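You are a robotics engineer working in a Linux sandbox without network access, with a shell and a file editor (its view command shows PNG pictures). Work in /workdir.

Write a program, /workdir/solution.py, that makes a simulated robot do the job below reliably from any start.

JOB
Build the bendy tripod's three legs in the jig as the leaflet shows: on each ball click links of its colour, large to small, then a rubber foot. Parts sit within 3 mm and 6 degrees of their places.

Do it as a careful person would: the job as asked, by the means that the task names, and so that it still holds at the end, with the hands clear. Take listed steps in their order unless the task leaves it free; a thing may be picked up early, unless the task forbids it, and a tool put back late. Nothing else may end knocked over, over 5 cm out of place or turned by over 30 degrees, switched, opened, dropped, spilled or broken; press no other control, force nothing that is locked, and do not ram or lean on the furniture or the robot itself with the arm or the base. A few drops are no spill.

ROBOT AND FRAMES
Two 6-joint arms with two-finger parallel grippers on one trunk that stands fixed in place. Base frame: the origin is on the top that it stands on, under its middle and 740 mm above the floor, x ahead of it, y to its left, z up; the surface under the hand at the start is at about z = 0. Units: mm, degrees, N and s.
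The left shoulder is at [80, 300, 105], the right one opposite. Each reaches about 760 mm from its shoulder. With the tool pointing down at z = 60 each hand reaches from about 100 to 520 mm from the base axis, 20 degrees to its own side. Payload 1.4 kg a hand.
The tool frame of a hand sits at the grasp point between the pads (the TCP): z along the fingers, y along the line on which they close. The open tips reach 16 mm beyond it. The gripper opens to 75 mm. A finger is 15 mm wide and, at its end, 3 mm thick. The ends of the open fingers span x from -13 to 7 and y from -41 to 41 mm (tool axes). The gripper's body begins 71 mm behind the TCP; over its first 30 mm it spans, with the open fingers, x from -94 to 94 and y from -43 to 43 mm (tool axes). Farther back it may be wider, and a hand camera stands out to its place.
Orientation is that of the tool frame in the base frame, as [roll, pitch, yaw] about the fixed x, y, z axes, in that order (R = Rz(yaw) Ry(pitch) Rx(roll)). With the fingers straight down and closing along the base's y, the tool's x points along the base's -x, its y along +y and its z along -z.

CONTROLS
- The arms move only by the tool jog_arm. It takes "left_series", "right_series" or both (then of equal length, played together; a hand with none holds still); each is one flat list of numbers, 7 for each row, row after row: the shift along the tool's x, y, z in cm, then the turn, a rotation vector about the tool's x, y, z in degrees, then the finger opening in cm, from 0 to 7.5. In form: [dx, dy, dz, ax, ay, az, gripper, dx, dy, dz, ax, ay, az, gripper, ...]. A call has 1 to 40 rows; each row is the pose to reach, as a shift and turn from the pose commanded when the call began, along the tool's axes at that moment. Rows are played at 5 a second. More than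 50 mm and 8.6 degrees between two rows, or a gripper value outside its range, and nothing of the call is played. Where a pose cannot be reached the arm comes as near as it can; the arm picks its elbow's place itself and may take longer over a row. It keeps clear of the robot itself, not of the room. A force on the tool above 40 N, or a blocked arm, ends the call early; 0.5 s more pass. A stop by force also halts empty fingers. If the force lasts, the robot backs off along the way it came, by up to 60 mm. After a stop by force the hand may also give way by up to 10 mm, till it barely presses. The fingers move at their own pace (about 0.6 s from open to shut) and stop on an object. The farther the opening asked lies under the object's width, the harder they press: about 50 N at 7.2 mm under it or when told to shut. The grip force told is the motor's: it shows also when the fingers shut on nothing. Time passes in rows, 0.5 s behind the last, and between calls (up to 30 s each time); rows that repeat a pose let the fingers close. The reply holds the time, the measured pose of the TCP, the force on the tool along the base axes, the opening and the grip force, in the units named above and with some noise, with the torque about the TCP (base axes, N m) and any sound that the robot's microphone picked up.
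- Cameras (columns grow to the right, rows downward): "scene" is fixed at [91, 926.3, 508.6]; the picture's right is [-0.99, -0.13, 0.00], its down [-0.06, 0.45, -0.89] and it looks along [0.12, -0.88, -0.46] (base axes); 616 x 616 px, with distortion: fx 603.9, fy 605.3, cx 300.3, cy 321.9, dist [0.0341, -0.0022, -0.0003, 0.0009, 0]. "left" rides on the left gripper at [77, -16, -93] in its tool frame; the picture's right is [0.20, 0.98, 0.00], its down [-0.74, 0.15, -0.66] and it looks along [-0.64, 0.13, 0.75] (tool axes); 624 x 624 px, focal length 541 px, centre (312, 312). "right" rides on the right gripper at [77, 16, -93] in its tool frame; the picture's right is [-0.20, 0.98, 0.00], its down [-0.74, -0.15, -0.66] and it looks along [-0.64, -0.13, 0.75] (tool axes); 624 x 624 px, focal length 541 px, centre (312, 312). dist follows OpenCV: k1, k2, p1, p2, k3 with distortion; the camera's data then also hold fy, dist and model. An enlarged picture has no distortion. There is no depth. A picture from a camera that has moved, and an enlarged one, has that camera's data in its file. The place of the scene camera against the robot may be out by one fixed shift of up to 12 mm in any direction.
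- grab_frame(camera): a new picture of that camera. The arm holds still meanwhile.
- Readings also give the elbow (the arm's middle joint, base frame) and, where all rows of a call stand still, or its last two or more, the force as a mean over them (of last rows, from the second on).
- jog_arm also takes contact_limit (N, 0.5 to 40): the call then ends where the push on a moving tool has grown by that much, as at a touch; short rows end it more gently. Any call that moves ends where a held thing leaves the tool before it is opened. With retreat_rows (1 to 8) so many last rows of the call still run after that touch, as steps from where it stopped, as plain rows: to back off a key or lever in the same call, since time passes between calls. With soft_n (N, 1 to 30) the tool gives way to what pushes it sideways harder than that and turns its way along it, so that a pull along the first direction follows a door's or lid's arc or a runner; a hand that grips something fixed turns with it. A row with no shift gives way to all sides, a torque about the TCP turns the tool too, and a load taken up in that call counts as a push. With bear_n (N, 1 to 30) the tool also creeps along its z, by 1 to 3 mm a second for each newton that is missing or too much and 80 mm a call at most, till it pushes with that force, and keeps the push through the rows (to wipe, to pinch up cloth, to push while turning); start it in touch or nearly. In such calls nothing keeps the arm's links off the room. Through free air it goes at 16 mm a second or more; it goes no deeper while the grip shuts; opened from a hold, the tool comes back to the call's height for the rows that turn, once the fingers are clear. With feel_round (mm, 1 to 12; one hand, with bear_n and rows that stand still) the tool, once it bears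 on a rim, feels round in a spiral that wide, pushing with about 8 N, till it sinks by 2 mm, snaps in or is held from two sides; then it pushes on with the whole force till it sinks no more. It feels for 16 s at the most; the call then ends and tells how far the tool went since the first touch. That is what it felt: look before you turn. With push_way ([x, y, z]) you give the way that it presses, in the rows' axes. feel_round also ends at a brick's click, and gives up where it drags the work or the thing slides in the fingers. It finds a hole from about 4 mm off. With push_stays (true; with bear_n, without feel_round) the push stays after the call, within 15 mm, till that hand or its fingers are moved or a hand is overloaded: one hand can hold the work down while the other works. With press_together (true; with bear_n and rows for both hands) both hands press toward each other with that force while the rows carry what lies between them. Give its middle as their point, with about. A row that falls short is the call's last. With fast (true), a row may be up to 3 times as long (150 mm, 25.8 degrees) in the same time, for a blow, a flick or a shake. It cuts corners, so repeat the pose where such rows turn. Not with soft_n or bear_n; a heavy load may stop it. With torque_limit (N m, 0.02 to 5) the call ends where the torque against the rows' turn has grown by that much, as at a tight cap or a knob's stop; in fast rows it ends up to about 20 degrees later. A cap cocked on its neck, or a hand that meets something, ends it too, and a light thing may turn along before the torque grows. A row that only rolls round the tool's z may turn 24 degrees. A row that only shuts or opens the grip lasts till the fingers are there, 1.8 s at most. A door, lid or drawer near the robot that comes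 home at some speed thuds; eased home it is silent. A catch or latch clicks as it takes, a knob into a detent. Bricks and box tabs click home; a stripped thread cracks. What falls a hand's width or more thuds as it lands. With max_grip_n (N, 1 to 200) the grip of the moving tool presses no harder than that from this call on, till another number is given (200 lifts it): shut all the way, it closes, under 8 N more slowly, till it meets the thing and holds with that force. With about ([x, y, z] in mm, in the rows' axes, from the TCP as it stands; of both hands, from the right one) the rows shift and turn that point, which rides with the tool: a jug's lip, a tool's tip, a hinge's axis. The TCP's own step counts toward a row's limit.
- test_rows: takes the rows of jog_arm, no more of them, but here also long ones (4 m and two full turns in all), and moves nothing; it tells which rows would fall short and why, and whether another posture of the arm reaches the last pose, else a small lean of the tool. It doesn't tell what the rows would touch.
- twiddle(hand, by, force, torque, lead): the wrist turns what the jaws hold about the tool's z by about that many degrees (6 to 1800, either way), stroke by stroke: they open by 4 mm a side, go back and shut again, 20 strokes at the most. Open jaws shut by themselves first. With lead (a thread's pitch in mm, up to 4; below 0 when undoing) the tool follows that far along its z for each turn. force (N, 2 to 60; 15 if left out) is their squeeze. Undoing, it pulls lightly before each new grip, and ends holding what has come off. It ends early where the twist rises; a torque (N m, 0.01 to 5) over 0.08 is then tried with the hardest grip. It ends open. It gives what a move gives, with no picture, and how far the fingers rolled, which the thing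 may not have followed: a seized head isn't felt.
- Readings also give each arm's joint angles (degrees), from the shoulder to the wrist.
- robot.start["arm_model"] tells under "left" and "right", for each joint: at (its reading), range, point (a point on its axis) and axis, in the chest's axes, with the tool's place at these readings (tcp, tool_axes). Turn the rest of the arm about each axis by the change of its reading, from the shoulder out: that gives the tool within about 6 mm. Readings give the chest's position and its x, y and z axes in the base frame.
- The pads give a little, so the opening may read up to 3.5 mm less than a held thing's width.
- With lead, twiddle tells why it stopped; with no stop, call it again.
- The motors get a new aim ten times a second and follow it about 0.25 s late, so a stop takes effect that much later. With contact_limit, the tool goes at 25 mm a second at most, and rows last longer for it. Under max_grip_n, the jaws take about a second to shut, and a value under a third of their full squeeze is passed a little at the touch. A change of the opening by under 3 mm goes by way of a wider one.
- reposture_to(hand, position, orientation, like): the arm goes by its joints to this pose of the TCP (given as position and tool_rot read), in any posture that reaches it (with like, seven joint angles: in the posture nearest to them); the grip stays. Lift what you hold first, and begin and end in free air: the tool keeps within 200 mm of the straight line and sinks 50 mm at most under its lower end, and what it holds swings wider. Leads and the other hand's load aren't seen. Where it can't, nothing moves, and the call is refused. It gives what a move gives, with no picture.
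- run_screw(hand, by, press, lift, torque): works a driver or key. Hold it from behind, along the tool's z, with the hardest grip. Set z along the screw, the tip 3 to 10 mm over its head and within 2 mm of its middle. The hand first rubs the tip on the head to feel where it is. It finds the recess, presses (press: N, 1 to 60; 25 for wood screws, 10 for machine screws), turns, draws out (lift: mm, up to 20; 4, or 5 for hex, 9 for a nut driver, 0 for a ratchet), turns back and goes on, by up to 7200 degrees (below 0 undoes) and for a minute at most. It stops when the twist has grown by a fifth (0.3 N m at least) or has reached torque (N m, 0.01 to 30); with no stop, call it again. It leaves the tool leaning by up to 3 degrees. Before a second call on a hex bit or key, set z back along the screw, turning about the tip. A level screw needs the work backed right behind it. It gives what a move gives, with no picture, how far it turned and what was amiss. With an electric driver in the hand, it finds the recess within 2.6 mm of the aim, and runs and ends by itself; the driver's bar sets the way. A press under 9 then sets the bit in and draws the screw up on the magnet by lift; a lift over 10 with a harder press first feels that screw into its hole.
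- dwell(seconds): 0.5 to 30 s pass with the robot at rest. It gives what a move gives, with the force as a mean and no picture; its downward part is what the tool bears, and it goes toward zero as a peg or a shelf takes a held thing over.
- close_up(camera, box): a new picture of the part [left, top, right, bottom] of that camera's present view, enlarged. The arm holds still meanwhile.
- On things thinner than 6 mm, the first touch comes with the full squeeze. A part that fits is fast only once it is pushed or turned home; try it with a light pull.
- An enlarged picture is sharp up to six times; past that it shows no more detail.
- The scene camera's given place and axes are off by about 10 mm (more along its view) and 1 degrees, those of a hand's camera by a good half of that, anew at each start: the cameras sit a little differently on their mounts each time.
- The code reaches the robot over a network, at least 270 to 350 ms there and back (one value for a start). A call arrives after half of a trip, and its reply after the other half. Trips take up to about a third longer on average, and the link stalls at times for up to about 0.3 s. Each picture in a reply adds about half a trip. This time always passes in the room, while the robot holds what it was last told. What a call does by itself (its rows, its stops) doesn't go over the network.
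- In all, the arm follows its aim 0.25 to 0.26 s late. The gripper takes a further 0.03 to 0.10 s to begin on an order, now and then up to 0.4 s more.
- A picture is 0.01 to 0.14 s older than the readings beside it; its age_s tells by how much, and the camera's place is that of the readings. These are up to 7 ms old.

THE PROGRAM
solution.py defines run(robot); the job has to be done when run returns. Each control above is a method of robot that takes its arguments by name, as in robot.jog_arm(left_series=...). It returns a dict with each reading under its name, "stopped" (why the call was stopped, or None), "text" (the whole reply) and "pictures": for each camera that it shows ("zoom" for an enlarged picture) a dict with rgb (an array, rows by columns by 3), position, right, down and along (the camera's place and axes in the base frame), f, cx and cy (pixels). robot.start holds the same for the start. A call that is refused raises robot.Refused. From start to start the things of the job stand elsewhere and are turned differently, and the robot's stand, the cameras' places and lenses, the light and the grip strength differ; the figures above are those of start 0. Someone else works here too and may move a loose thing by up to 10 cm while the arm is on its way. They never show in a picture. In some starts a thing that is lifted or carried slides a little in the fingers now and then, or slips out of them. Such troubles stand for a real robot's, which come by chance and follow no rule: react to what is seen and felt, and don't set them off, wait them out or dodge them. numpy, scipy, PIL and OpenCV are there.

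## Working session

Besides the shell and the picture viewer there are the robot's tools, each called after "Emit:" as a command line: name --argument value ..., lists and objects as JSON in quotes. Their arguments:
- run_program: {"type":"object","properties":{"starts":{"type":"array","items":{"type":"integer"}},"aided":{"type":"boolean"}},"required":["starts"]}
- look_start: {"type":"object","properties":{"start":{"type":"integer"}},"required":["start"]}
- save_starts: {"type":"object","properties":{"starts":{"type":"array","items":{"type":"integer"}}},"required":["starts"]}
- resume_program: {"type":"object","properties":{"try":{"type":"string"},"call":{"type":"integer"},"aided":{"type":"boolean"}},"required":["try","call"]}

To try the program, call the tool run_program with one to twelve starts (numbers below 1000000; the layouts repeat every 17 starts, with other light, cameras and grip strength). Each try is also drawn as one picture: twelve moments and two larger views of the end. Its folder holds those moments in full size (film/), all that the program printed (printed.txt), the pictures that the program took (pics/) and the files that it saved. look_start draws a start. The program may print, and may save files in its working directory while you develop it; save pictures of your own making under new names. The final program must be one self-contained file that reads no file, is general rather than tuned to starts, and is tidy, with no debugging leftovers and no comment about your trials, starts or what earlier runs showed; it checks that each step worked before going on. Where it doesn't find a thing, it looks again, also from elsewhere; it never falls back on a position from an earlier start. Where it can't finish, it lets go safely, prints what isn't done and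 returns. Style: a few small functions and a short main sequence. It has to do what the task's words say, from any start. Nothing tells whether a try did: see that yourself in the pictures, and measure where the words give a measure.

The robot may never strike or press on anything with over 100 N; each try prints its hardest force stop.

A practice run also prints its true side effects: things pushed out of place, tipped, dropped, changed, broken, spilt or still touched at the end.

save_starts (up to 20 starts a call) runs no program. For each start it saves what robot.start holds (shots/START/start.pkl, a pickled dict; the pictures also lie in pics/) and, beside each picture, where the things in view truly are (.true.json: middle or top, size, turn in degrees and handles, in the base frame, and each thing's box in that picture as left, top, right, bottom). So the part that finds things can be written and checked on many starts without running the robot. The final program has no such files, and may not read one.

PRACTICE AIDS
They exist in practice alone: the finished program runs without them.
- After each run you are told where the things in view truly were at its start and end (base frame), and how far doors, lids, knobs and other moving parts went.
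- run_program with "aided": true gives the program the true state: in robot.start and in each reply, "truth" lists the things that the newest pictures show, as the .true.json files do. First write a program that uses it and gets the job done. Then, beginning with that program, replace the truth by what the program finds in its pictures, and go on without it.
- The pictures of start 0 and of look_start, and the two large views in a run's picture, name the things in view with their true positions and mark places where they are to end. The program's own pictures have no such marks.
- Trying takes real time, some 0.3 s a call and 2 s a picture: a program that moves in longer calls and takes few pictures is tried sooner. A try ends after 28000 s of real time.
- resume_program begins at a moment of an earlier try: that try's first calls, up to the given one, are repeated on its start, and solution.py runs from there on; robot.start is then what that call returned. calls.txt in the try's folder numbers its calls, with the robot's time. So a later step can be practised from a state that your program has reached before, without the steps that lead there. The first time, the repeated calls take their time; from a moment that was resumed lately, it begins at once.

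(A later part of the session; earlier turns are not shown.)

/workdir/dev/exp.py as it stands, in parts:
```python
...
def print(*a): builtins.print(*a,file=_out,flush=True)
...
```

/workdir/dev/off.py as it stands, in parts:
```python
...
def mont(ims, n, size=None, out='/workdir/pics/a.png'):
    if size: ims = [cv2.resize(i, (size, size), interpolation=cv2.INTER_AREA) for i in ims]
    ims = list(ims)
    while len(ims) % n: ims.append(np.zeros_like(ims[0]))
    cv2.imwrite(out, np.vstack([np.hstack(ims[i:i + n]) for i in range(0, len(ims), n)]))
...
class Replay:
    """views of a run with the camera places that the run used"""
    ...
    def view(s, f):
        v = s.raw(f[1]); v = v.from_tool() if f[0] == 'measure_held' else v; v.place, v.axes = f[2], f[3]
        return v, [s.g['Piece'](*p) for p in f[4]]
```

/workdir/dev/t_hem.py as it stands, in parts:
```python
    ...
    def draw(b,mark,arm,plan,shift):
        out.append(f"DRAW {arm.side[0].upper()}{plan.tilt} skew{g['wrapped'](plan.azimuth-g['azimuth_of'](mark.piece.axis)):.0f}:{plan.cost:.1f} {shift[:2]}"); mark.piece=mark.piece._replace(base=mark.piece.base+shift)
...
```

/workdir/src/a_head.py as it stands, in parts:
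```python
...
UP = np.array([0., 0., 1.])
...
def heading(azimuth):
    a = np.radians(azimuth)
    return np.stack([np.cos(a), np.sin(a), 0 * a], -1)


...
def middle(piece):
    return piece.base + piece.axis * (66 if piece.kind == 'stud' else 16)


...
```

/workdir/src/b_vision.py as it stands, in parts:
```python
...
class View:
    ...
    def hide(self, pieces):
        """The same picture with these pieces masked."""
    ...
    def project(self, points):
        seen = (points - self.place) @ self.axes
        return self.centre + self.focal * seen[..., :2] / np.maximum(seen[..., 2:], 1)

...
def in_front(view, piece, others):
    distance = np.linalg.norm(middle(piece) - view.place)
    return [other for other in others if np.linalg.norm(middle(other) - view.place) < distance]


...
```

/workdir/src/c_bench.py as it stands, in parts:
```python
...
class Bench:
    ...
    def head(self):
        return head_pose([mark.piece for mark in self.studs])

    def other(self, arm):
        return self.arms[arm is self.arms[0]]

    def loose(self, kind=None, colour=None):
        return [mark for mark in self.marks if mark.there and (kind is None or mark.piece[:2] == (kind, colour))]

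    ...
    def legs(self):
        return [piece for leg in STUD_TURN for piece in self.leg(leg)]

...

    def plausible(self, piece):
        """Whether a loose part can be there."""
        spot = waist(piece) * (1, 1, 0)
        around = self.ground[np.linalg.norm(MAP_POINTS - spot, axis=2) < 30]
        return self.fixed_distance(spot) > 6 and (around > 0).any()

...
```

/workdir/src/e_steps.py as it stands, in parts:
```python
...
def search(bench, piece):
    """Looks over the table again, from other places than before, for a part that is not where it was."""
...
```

Emit:
run_program --starts '[17,21,24,27,30,33]' --aided true

```text
start 17: the program ran to its end; ended at 1309 s after 752 calls; force stops 0; side effects: none; picture: runs/046_start17/film.png
truly, at the start (base frame, mm): large orange link middle [141.0, 243.0, 27.0], turned -85.0 degrees; medium orange link middle [142.0, 22.0, 25.0], turned 130.0 degrees; small orange link middle [395.0, 198.0, 22.0], turned -169.0 degrees; rubber foot middle [345.0, 2.0, 15.0], turned -6.0 degrees; large teal link middle [336.0, 95.0, 27.0], turned -75.0 degrees; medium teal link middle [343.0, 305.0, 25.0], turned -42.0 degrees; small teal link middle [134.0, -193.0, 22.0], turned -175.0 degrees; rubber foot middle [315.0, 417.0, 15.0], turned 89.0 degrees; large white link middle [424.0, 461.0, 27.0], turned -99.0 degrees; medium white link middle [165.0, 89.0, 25.0], turned -67.0 degrees; rubber foot middle [170.0, 319.0, 15.0], turned -134.0 degrees; bendy tripod head middle [279.0, 180.0, 46.0], turned -90.0 degrees; leaflet middle [581.0, 99.0, 133.0], turned -93.0 degrees
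truly, at the end (base frame, mm): large orange link middle [311.0, 179.0, 95.0], turned 30.0 degrees; medium orange link middle [311.0, 179.0, 135.0], turned 177.0 degrees; small orange link middle [311.0, 179.0, 170.0], turned -125.0 degrees; rubber foot middle [311.0, 179.0, 197.0], turned 14.0 degrees; large teal link middle [264.0, 206.0, 95.0], turned -64.0 degrees; medium teal link middle [264.0, 206.0, 135.0], turned -67.0 degrees; small teal link middle [264.0, 206.0, 170.0], turned -82.0 degrees; rubber foot middle [264.0, 206.0, 197.0], turned 41.0 degrees; large white link middle [353.0, 229.0, 27.0], turned -112.0 degrees; medium white link middle [165.0, 89.0, 25.0], turned -67.0 degrees; small white link middle [300.0, -254.0, 11.0], turned -18.0 degrees; rubber foot middle [170.0, 319.0, 15.0], turned -134.0 degrees; bendy tripod head middle [280.0, 179.0, 46.0], turned -90.0 degrees; dive filter middle [322.0, -745.0, 35.0], turned -90.0 degrees; anti-fog insert middle [360.0, -745.0, 26.0], turned -90.0 degrees; filter block middle [344.0, -745.0, 9.0], turned -90.0 degrees
Setback: the left arm was held up.
Setback: the large orange link slipped out.
Setback: the large orange link slipped out.
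Setback: the large orange link slipped out.
Setback: the fingers did not close on the large orange link.
Setback: the large white link slipped out.
Setback: the large white link has gone from its place.
Setback: the large white link has gone from its place.
Setback: the large white link was not found.
Setback: a part has been moved.
Not done: large of the white leg, medium of the white leg, small of the white leg, foot of the white leg.

start 21: the program ran to its end; ended at 1274 s after 770 calls; force stops 0; side effects: none; picture: runs/046_start21/film.png
truly, at the start (base frame, mm): medium orange link middle [283.0, -313.0, 25.0], turned -69.0 degrees; small orange link middle [415.0, 186.0, 22.0], turned -169.0 degrees; rubber foot middle [213.0, -83.0, 15.0], turned -81.0 degrees; large teal link middle [412.0, -197.0, 27.0], turned 10.0 degrees; medium teal link middle [320.0, 415.0, 25.0], turned 39.0 degrees; small teal link middle [451.0, 23.0, 22.0], turned 46.0 degrees; large white link middle [366.0, 36.0, 27.0], turned 30.0 degrees; medium white link middle [420.0, -44.0, 25.0], turned -108.0 degrees; small white link middle [229.0, -273.0, 22.0], turned 67.0 degrees; rubber foot middle [134.0, 287.0, 15.0], turned -69.0 degrees; leaflet middle [591.0, 178.0, 133.0], turned -88.0 degrees; bendy tripod head middle [279.0, 80.0, 46.0], turned -90.0 degrees
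truly, at the end (base frame, mm): large orange link middle [311.0, 80.0, 95.0], turned 148.0 degrees; medium orange link middle [311.0, 80.0, 135.0], turned -21.0 degrees; small orange link middle [311.0, 80.0, 170.0], turned 169.0 degrees; rubber foot middle [311.0, 80.0, 197.0], turned -53.0 degrees; large teal link middle [264.0, 106.0, 95.0], turned 22.0 degrees; medium teal link middle [264.0, 106.0, 135.0], turned -34.0 degrees; small teal link middle [264.0, 106.0, 170.0], turned 70.0 degrees; rubber foot middle [264.0, 53.0, 197.0], turned -54.0 degrees; large white link middle [264.0, 53.0, 95.0], turned -8.0 degrees; medium white link middle [264.0, 53.0, 135.0], turned -90.0 degrees; small white link middle [264.0, 53.0, 170.0], turned 103.0 degrees; rubber foot middle [264.0, 106.0, 197.0], turned 135.0 degrees; bendy tripod head middle [280.0, 79.0, 46.0], turned -90.0 degrees
Setback: the large orange link slipped out.
Setback: the large white link slipped out.
Setback: the fingers did not close on the large white link.
Setback: the fingers did not close on the large white link.
Setback: the fingers did not close on the large white link.
Setback: the small white link slipped out.
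Setback: the right arm was stopped: stopped in row 4 (right hand): the held thing left the tool; the commanded pose is now the measured one.
Setback: the large white link slipped out.
All three legs are built.

start 24: the program ran to its end; ended at 1028 s after 641 calls; force stops 0; side effects: none; picture: runs/046_start24/film.png
truly, at the start (base frame, mm): large orange link middle [375.0, 278.0, 27.0], turned -132.0 degrees; medium orange link middle [248.0, -226.0, 25.0], turned 143.0 degrees; small orange link middle [354.0, 83.0, 22.0], turned -119.0 degrees; rubber foot middle [268.0, -166.0, 15.0], turned 64.0 degrees; large teal link middle [461.0, -201.0, 27.0], turned 105.0 degrees; medium teal link middle [219.0, 207.0, 25.0], turned 57.0 degrees; small teal link middle [364.0, -19.0, 22.0], turned -65.0 degrees; rubber foot middle [163.0, 188.0, 15.0], turned -89.0 degrees; large white link middle [176.0, 25.0, 27.0], turned 40.0 degrees; medium white link middle [459.0, -335.0, 25.0], turned -20.0 degrees; small white link middle [356.0, -202.0, 22.0], turned 173.0 degrees; rubber foot middle [242.0, 86.0, 15.0], turned 19.0 degrees; leaflet middle [572.0, 80.0, 133.0], turned -89.0 degrees; bendy tripod head middle [279.0, -20.0, 46.0], turned -90.0 degrees
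truly, at the end (base frame, mm): large orange link middle [310.0, -19.0, 95.0], turned 169.0 degrees; medium orange link middle [310.0, -19.0, 135.0], turned 172.0 degrees; small orange link middle [310.0, -19.0, 170.0], turned -78.0 degrees; rubber foot middle [310.0, -19.0, 197.0], turned 87.0 degrees; large teal link middle [264.0, 7.0, 95.0], turned 97.0 degrees; medium teal link middle [264.0, 7.0, 135.0], turned 10.0 degrees; small teal link middle [264.0, 7.0, 170.0], turned -152.0 degrees; rubber foot middle [264.0, -46.0, 197.0], turned -85.0 degrees; large white link middle [264.0, -46.0, 95.0], turned 21.0 degrees; medium white link middle [264.0, -46.0, 135.0], turned 44.0 degrees; small white link middle [264.0, -46.0, 170.0], turned -154.0 degrees; rubber foot middle [264.0, 7.0, 197.0], turned 14.0 degrees; bendy tripod head middle [279.0, -19.0, 46.0], turned -90.0 degrees
Setback: the large orange link slipped out.
Setback: the medium orange link slipped out.
Setback: the small teal link slipped out.
Setback: the small teal link slipped out.
All three legs are built.

start 27: the program ran to its end; ended at 1053 s after 608 calls; force stops 0; side effects: none; picture: runs/046_start27/film.png
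truly, at the start (base frame, mm): large orange link middle [408.0, 359.0, 27.0], turned -98.0 degrees; medium orange link middle [237.0, -412.0, 25.0], turned -112.0 degrees; rubber foot middle [353.0, -147.0, 15.0], turned 124.0 degrees; large teal link middle [365.0, -334.0, 27.0], turned 133.0 degrees; medium teal link middle [213.0, 103.0, 25.0], turned 57.0 degrees; small teal link middle [313.0, -219.0, 22.0], turned 14.0 degrees; rubber foot middle [403.0, -98.0, 15.0], turned 24.0 degrees; large white link middle [212.0, 257.0, 27.0], turned 85.0 degrees; medium white link middle [186.0, -395.0, 25.0], turned -8.0 degrees; small white link middle [246.0, 170.0, 22.0], turned -169.0 degrees; rubber foot middle [347.0, 190.0, 15.0], turned -54.0 degrees; leaflet middle [586.0, 113.0, 133.0], turned -90.0 degrees; bendy tripod head middle [279.0, -20.0, 46.0], turned -90.0 degrees
truly, at the end (base frame, mm): large orange link middle [310.0, -20.0, 95.0], turned -161.0 degrees; medium orange link middle [310.0, -20.0, 135.0], turned -17.0 degrees; small orange link middle [310.0, -20.0, 170.0], turned 173.0 degrees; rubber foot middle [263.0, 6.0, 197.0], turned -167.0 degrees; large teal link middle [263.0, 6.0, 95.0], turned -110.0 degrees; medium teal link middle [263.0, 6.0, 135.0], turned 55.0 degrees; small teal link middle [263.0, 6.0, 170.0], turned 171.0 degrees; rubber foot middle [403.0, -98.0, 15.0], turned 24.0 degrees; medium white link middle [186.0, -395.0, 25.0], turned -8.0 degrees; small white link middle [246.0, 170.0, 22.0], turned -169.0 degrees; rubber foot middle [310.0, -20.0, 197.0], turned -84.0 degrees; bendy tripod head middle [279.0, -20.0, 46.0], turned -90.0 degrees
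Setback: the large teal link slipped out.
Setback: the large white link slipped out.
Setback: the large white link is out of reach.
Setback: the medium orange link slipped out.
Setback: a part has been moved.
Setback: the medium orange link slipped out.
Setback: the rubber foot did not snap on.
Not done: large of the white leg, medium of the white leg, small of the white leg, foot of the white leg.

start 30: the program ran to its end; ended at 613 s after 408 calls; force stops 0; side effects: none; picture: runs/046_start30/film.png
truly, at the start (base frame, mm): large orange link middle [317.0, 260.0, 27.0], turned -108.0 degrees; medium orange link middle [113.0, -126.0, 25.0], turned -146.0 degrees; small orange link middle [198.0, 400.0, 22.0], turned -1.0 degrees; rubber foot middle [289.0, -172.0, 15.0], turned -47.0 degrees; large teal link middle [133.0, 43.0, 27.0], turned -50.0 degrees; medium teal link middle [176.0, 106.0, 25.0], turned 67.0 degrees; small teal link middle [173.0, -90.0, 22.0], turned -69.0 degrees; rubber foot middle [329.0, 315.0, 15.0], turned 171.0 degrees; medium white link middle [300.0, -290.0, 25.0], turned -24.0 degrees; small white link middle [424.0, -30.0, 22.0], turned 136.0 degrees; rubber foot middle [229.0, 509.0, 15.0], turned 18.0 degrees; bendy tripod head middle [279.0, 80.0, 46.0], turned -90.0 degrees; leaflet middle [588.0, 83.0, 133.0], turned -86.0 degrees
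truly, at the end (base frame, mm): large orange link middle [311.0, 79.0, 95.0], turned -141.0 degrees; medium orange link middle [311.0, 79.0, 135.0], turned -96.0 degrees; small orange link middle [311.0, 79.0, 170.0], turned -112.0 degrees; rubber foot middle [311.0, 79.0, 197.0], turned -23.0 degrees; large teal link middle [264.0, 106.0, 95.0], turned -33.0 degrees; medium teal link middle [264.0, 106.0, 135.0], turned 92.0 degrees; small teal link middle [264.0, 106.0, 170.0], turned -47.0 degrees; rubber foot middle [264.0, 53.0, 197.0], turned 117.0 degrees; large white link middle [264.0, 53.0, 95.0], turned 123.0 degrees; medium white link middle [264.0, 53.0, 135.0], turned 30.0 degrees; small white link middle [264.0, 53.0, 170.0], turned 104.0 degrees; rubber foot middle [264.0, 106.0, 197.0], turned -79.0 degrees; bendy tripod head middle [280.0, 79.0, 46.0], turned -90.0 degrees
Setback: a part has been moved.
All three legs are built.

start 33: the program ran to its end; ended at 1035 s after 643 calls; force stops 0; side effects: none; picture: runs/046_start33/film.png
truly, at the start (base frame, mm): large orange link middle [195.0, 411.0, 27.0], turned -149.0 degrees; medium orange link middle [200.0, -108.0, 25.0], turned -8.0 degrees; small orange link middle [235.0, 240.0, 22.0], turned 169.0 degrees; rubber foot middle [367.0, -112.0, 15.0], turned -123.0 degrees; medium teal link middle [524.0, 333.0, 25.0], turned 75.0 degrees; small teal link middle [442.0, -203.0, 22.0], turned 163.0 degrees; large white link middle [420.0, 128.0, 27.0], turned -113.0 degrees; medium white link middle [189.0, 19.0, 25.0], turned 172.0 degrees; small white link middle [391.0, 257.0, 22.0], turned 162.0 degrees; rubber foot middle [489.0, 246.0, 15.0],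 turned -175.0 degrees; bendy tripod head middle [279.0, 80.0, 46.0], turned -90.0 degrees; leaflet middle [583.0, -7.0, 133.0], turned -87.0 degrees
truly, at the end (base frame, mm): large orange link middle [310.0, 80.0, 95.0], turned 101.0 degrees; medium orange link middle [310.0, 80.0, 135.0], turned -10.0 degrees; small orange link middle [310.0, 80.0, 170.0], turned 125.0 degrees; rubber foot middle [264.0, 53.0, 197.0], turned -95.0 degrees; medium teal link middle [264.0, 107.0, 135.0], turned 13.0 degrees; small teal link middle [264.0, 107.0, 170.0], turned -148.0 degrees; rubber foot middle [310.0, 80.0, 197.0], turned -167.0 degrees; large white link middle [264.0, 53.0, 95.0], turned -118.0 degrees; medium white link middle [264.0, 53.0, 135.0], turned -174.0 degrees; small white link middle [264.0, 53.0, 170.0], turned -137.0 degrees; rubber foot middle [264.0, 107.0, 197.0], turned 164.0 degrees; bendy tripod head middle [279.0, 80.0, 46.0], turned -90.0 degrees
Setback: the medium orange link slipped out.
Setback: the medium orange link slipped out.
Setback: the small white link slipped out.
Setback: the small white link slipped out.
All three legs are built.
```

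```bash
cd /workdir && cp keep/final2.py solution.py; echo == 17; grep -v "^  *\[" runs/046_start17/dbg.txt | grep -n "white\|STAGED\|found\|SEARCH" | cut -c1-330 | head -40; echo == 27; grep -v "^  *\[" runs/046_start27/dbg.txt | grep "STAGED\|found\|SEARCH\|SETBACK" | cut -c1-250; echo == shifts; cat runs/046_*/dbg.txt | grep "below" | sed 's/.*shift \[//; s/\].*//' | python3 -c "
import sys,numpy as np
a=np.array([list(map(float,l.split())) for l in sys.stdin]); print(len(a), np.percentile(np.hypot(a[:,0],a[:,1]),[50,90,99,100]).round(1), np.percentile(abs(a[:,2]),[50,90,100]))"
```

```text
== 17
13:80 STAGED SLIP large orange link [311.  184.7 142. ]
15:84 SEARCH ('large', 'orange')
16:113   found [(array([248.8,  58.2,  20.7]), array([ 0.8,  0.6, -0.2]), np.float64(0.81))] others []
23:125 STAGED SLIP large orange link [ 430.7 -215.5  102.7]
24:129 SEARCH ('large', 'orange')
25:158   found [(array([ 404.5, -111.8,   20.7]), array([ 0.1, -1. , -0.2]), np.float64(0.75))] others []
32:170 STAGED SLIP large orange link [ 301.3 -154.   128.9]
34:174 SEARCH ('large', 'orange')
35:203   found [(array([ 312.2, -104.9,   20.7]), array([ 0.2,  0.9, -0.2]), np.float64(0.75))] others [('small white link', array([ 300.3, -234. ,   16. ]), np.float64(0.7))]
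66:270 PICK large white link [418.9 455.5   0. ]  left 22 clock 504.3
71:286 CLICK white
72:286 STAGED SLIP large white link [336.8 215.9 177.8]
74:290   SETBACK in click_on the large white link slipped out 
75:290 SEARCH ('large', 'white')
76:347   found [(array([348.1, 227.4,   0. ]), array([0., 0., 1.]), np.float64(0.59))] others [('small white link', array([ 299.6, -232.2,   16. ]), np.float64(0.71))]
77:347 PICK large white link [348.1 227.4   0. ]  left 12 clock 642.4
79:352   SETBACK in measure_part the large white link has gone from its place 0.55/1.00
80:354   SETBACK in close_in the large white link has gone from its place 
81:354   SETBACK in pick the large white link has gone from its place 
82:354 SEARCH ('large', 'white')
83:411   found [(array([347.5, 229.2,   0. ]), array([0., 0., 1.]), np.float64(0.66))] others [('small white link', array([ 299.4, -232. ,   16. ]), np.float64(0.75))]
84:411 PICK large white link [347.5 229.2   0. ]  left 12 clock 769.0
86:417   SETBACK in measure_part the large white link has gone from its place 0.54/1.00
87:419   SETBACK in close_in the large white link has gone from its place 
88:419   SETBACK in pick the large white link has gone from its place 
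89:419 SEARCH ('large', 'white')
90:476   found [] others [('small white link', array([ 299.6, -232.2,   16. ]), np.float64(0.75)), ('small white link', array([351.4, 230.4,   0. ]), np.float64(0.59))]
91:476 SEARCH ('large', 'white')
92:532   found [] others [('small white link', array([ 299.6, -232.2,   16. ]), np.float64(0.75)), ('small white link', array([351.4, 230.4,   0. ]), np.float64(0.59))]
== 27
98 STAGED SLIP large teal link [ 318.3 -148.5  153.5]
102   SETBACK in click_on the large teal link slipped out 
102 SEARCH ('large', 'teal')
131   found [(array([ 279.1, -163.9,   20.7]), array([-0.4, -0.9, -0.2]), np.float64(0.75))] others []
265 STAGED SLIP large white link [201.3  26.4 188.7]
269   SETBACK in click_on the large white link slipped out 
269 SEARCH ('large', 'white')
298   found [(array([39.1, 43.2, 20.7]), array([ 1. , -0.1, -0.2]), np.float64(0.73))] others [('rubber foot', array([140., -28.,   0.]), np.float64(0.83)), ('small teal link', array([116.,  68.,   0.]), np.float64(0.82)), ('small orange link', array
307 STAGED SLIP medium orange link [ 343.2 -142.8  156.4]
311   SETBACK in click_on the medium orange link slipped out 
311 SEARCH ('medium', 'orange')
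340   found [(array([ 348.4, -179.8,    0. ]), array([0., 0., 1.]), np.float64(0.85))] others [('rubber foot', array([139.6, -30.2,   0. ]), np.float64(0.85)), ('small teal link', array([114.3,  66.2,   0. ]), np.float64(0.83)), ('small orange link',
342   SETBACK in close_in a part has been moved 
342   SETBACK in pick a part has been moved 
351 STAGED SLIP medium orange link [ 292.3 -185.7  122.6]
355   SETBACK in click_on the medium orange link slipped out 
355 SEARCH ('medium', 'orange')
384   found [(array([ 292.2, -211. ,    0. ]), array([0., 0., 1.]), np.float64(0.86))] others [('rubber foot', array([139.7, -29.2,   0. ]), np.float64(0.85)), ('small teal link', array([114.6,  66.9,   0. ]), np.float64(0.83)), ('small orange link',
565   SETBACK in click_on the rubber foot did not snap on 
== shifts
130 [1.6 3.  4.2 4.3] [0.6 1.7 4. ]
```

```bash
cd /workdir && export OMP_NUM_THREADS=1 && cat > /tmp/v.py <<'EOF'
import sys; sys.path.insert(0,'/workdir/dev'); from off import *
g=src('a_head','b_vision','c_bench','d_plan','e_steps')
R=Replay(g,'runs/046_start17')
fs=[f for f in R.F if f[0]=='measure_part' and 345<f[1]<420]; ims=[]
for f in fs:
    v,P=R.view(f); ims+= [draw(g,v,P), draw(g,v,[])]; print(f[1],P[0].base,f[5],g['filled'](v,P[0]),[t for t in R.L[f[1]][2].get('truth',[]) if t['name']=='large white link'])
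mont(ims[:4],2,size=560)
EOF
python3 /tmp/v.py
```

```text
349 [349.8 227.3   0.6] [np.float32(0.6165671)] 0.5887377 [{'name': 'large white link', 'centre': [353.0, 229.0, 27.0], 'size': [33.0, 32.0, 55.0], 'yaw': -112.0, 'tilt': 0, 'foot_top_z': [0.0, 55.0]}]
352 [351.  229.   -1.3] [np.float32(0.5528644)] 0.2109895 [{'name': 'large white link', 'centre': [353.0, 229.0, 27.0], 'size': [33.0, 32.0, 55.0], 'yaw': -112.0, 'tilt': 0, 'foot_top_z': [0.0, 55.0]}]
413 [349.6 227.3   0.3] [np.float32(0.6778916)] 0.58073395 [{'name': 'large white link', 'centre': [353.0, 229.0, 27.0], 'size': [33.0, 32.0, 55.0], 'yaw': -112.0, 'tilt': 0, 'foot_top_z': [0.0, 55.0]}]
417 [350.5 229.3  -1.1] [np.float32(0.5360533)] 0.22106218 [{'name': 'large white link', 'centre': [353.0, 229.0, 27.0], 'size': [33.0, 32.0, 55.0], 'yaw': -112.0, 'tilt': 0, 'foot_top_z': [0.0, 55.0]}]
```

View /workdir/pics/a.png

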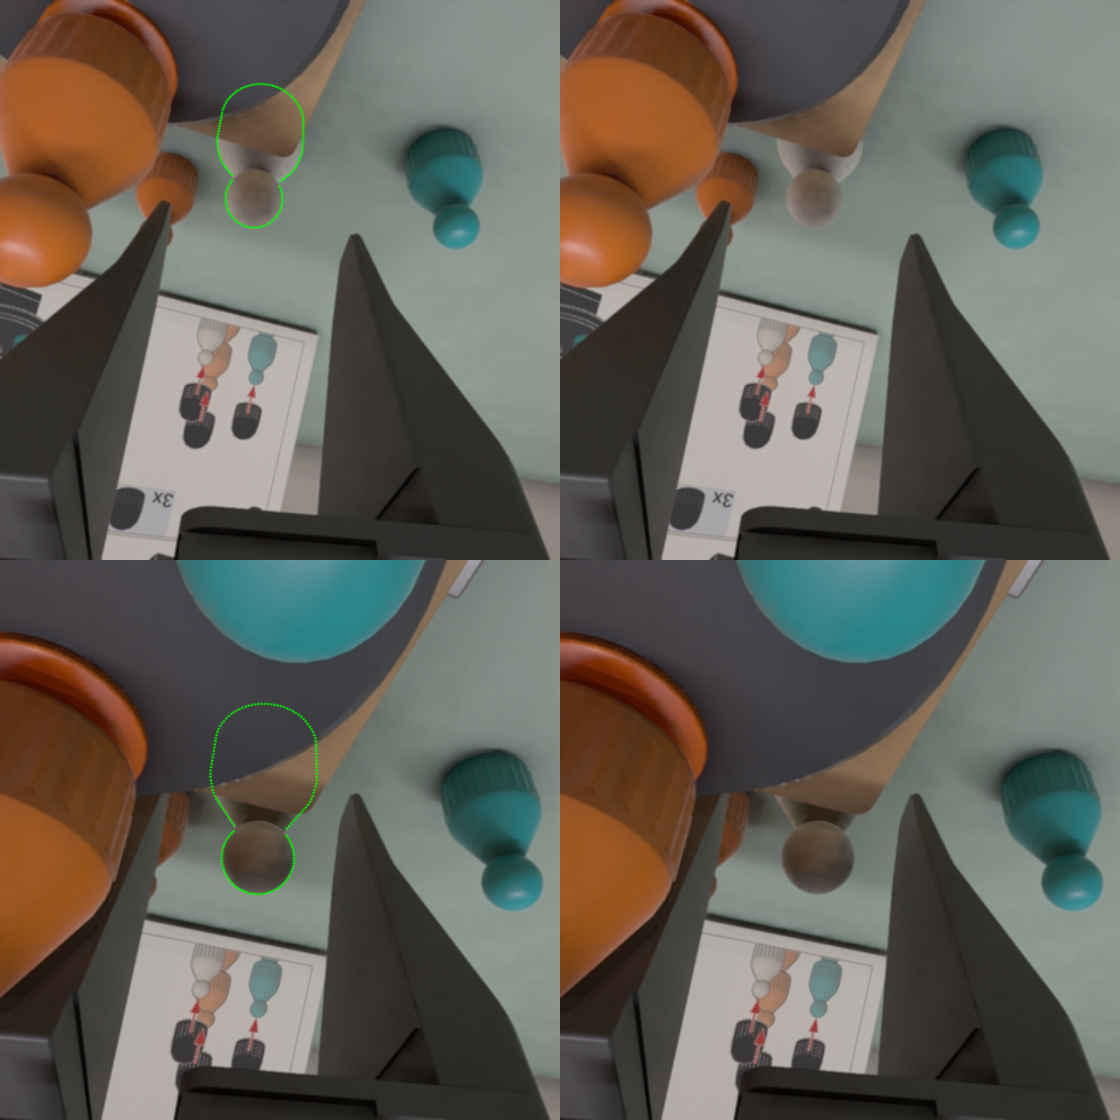

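```bash
cd /workdir && export OMP_NUM_THREADS=1 && python3 - <<'EOF'
import sys; sys.path.insert(0,'dev'); from ed import *
# the jig as an occluder
sub('src/c_bench.py','''    def plausible(self, piece):
''','''    def clear_view(self, view, mark, piece):
        """The view with what stands before a marked part masked: the other pieces, and the jig with the head."""
        view = view.hide(in_front(view, piece, self.legs() + [other.piece for other in self.loose() if other is not mark]))
        centre, turn = self.head
        face = max(heading(turn + np.arange(0, 360, 90)), key=lambda normal: normal @ (middle(piece) - centre))
        if face @ (view.place - centre) < 53 and vacant_line(view, centre):
            pass
        return view

    def plausible(self, piece):
''') if 0 else None
cat=open('src/c_bench.py').read()
EOF
cat > /tmp/v.py <<'EOF'
import sys; sys.path.insert(0,'/workdir/dev'); from off import *
import re
g=src('a_head','b_vision','c_bench','d_plan','e_steps'); H=g['heading']; UP=g['UP']
run=sys.argv[1]; R=Replay(g,run); t=open(run+'/dbg.txt').read(); m=re.search(r'survey \(array\(\[(.*?)\]\), np.float64\((.*?)\)',t); centre=np.array(eval(m[1])); turn=float(m[2])
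ims=[]; out=[]
for f in [f for f in R.F if f[0]=='measure_part']:
    v,P=R.view(f); p=P[0]; a=(g['fit'](v,P,g['freedom'](p,4,2),4),g['filled'](v,p))
    face=max(H(turn+np.arange(0,360,90)),key=lambda n:n@(g['middle'](p)-centre)); before=face@(v.place-centre)<53
    if before:
        corners=centre+np.vstack([75*H(turn+np.arange(45,360,90))+z*UP for z in(0,46)]+[49*H(np.arange(0,360,20))+58*UP])
        ahead=(corners-v.place)@v.axes[:,2]
        g['cover'](v.blind,v.project(corners),3)
    r=g['fit'](v,P,g['freedom'](p,4,2),4); grey=p._replace(colour=p.colour.replace('white','grey'))
    if before: print(f[1],p.kind,p.colour,p.base,'old %.2f/%.2f f%.2f'%(a[0].support[0],a[0].shown[0],a[1]),'new %.2f/%.2f f%.2f g%.2f'%(r.support[0],r.shown[0],g['filled'](v,p),g['filled'](v,grey)),r.pieces[0].base-p.base,'depth',ahead.min().round())
EOF
for r in 17 21 33; do python3 /tmp/v.py runs/046_start$r; echo; done
```

```text
349 large white [349.8 227.3   0.6] old 0.62/1.00 f0.59 new 0.91/0.59 f0.91 g1.00 [ 0.1  0.  -0.1] depth 46.0
352 large white [351.  229.   -1.3] old 0.57/1.00 f0.21 new 0.85/0.51 f0.33 g1.00 [ 0.4 -0.1 -0.2] depth 7.0
413 large white [349.6 227.3   0.3] old 0.67/1.00 f0.58 new 0.97/0.61 f0.89 g1.00 [ 0.6  0.2 -0.5] depth 43.0
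417 large white [350.5 229.3  -1.1] old 0.55/1.00 f0.22 new 0.81/0.53 f0.35 g1.00 [ 0.2 -0.  -0.1] depth 7.0
535 large teal [333.8  91.9   0. ] old 0.96/1.00 f0.99 new 0.96/1.00 f0.99 g0.99 [ 0.  -0.1 -0.2] depth 34.0
537 large teal [334.6  92.8  -0.7] old 0.97/1.00 f0.91 new 0.97/1.00 f0.91 g0.91 [ 0.  -0.  -0.1] depth -5.0
565 medium orange [136.8  24.4   3.6] old 0.99/1.00 f0.97 new 0.99/1.00 f0.97 g0.97 [-0.1 -0.1  0. ] depth 33.0
567 medium orange [138.2  24.7   3. ] old 0.95/1.00 f0.99 new 0.95/1.00 f0.99 g0.99 [-0. -0.  0.] depth -1.0

139 large white [363.1  34.3   0.6] old 0.72/1.00 f0.72 new 0.93/0.75 f0.91 g1.00 [-0.2  0.1  0.2] depth 62.0
143 large white [364.8  35.2  -0.8] old 0.68/1.00 f0.58 new 0.90/0.74 f0.75 g1.00 [ 0.8 -0.1 -0.6] depth 25.0
511 medium white [417.  -43.9  -1.6] old 0.97/1.00 f1.00 new 0.97/1.00 f1.00 g1.00 [-0.1  0.   0.2] depth 43.0
513 medium white [418.4 -44.8  -3.3] old 0.96/1.00 f0.94 new 0.96/1.00 f0.94 g0.98 [-0.  0.  0.] depth 6.0
570 small orange [410.5 186.7   0.9] old 1.00/1.00 f1.00 new 1.00/1.00 f1.00 g1.00 [ 0.  0. -0.] depth 19.0
572 small orange [411.9 186.3  -0.1] old 0.94/1.00 f0.97 new 0.94/1.00 f0.97 g0.97 [ 0.1 -0.  -0.1] depth -13.0
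631 small teal [447.   21.6  -2.9] old 0.97/1.00 f1.00 new 0.97/1.00 f1.00 g1.00 [-0.   0.1 -0.1] depth -2.0
664 foot black [209.3 -83.    2.8] old 1.00/1.00 f1.00 new 1.00/1.00 f1.00 g1.00 [-0.  0.  0.] depth 14.0
668 foot black [210.8 -82.7   2.4] old 1.00/1.00 f1.00 new 1.00/1.00 f1.00 g1.00 [-0. -0. -0.] depth -22.0

158 medium orange [ 196.8 -106.7    2.8] old 0.99/1.00 f0.98 new 0.99/1.00 f0.98 g0.98 [-0.1  0.   0.1] depth 6.0
206 medium orange [189.7 -81.5   2.8] old 0.99/1.00 f0.97 new 0.99/1.00 f0.97 g0.97 [-0.2  0.   0.1] depth 21.0
210 medium orange [191.5 -81.1   2.4] old 0.94/1.00 f0.96 new 0.94/1.00 f0.96 g0.96 [-0. -0.  0.] depth -11.0
617 foot black [485.4 244.4  -1.6] old 1.00/1.00 f1.00 new 1.00/1.00 f1.00 g1.00 [ 0. -0. -0.] depth -27.0
```

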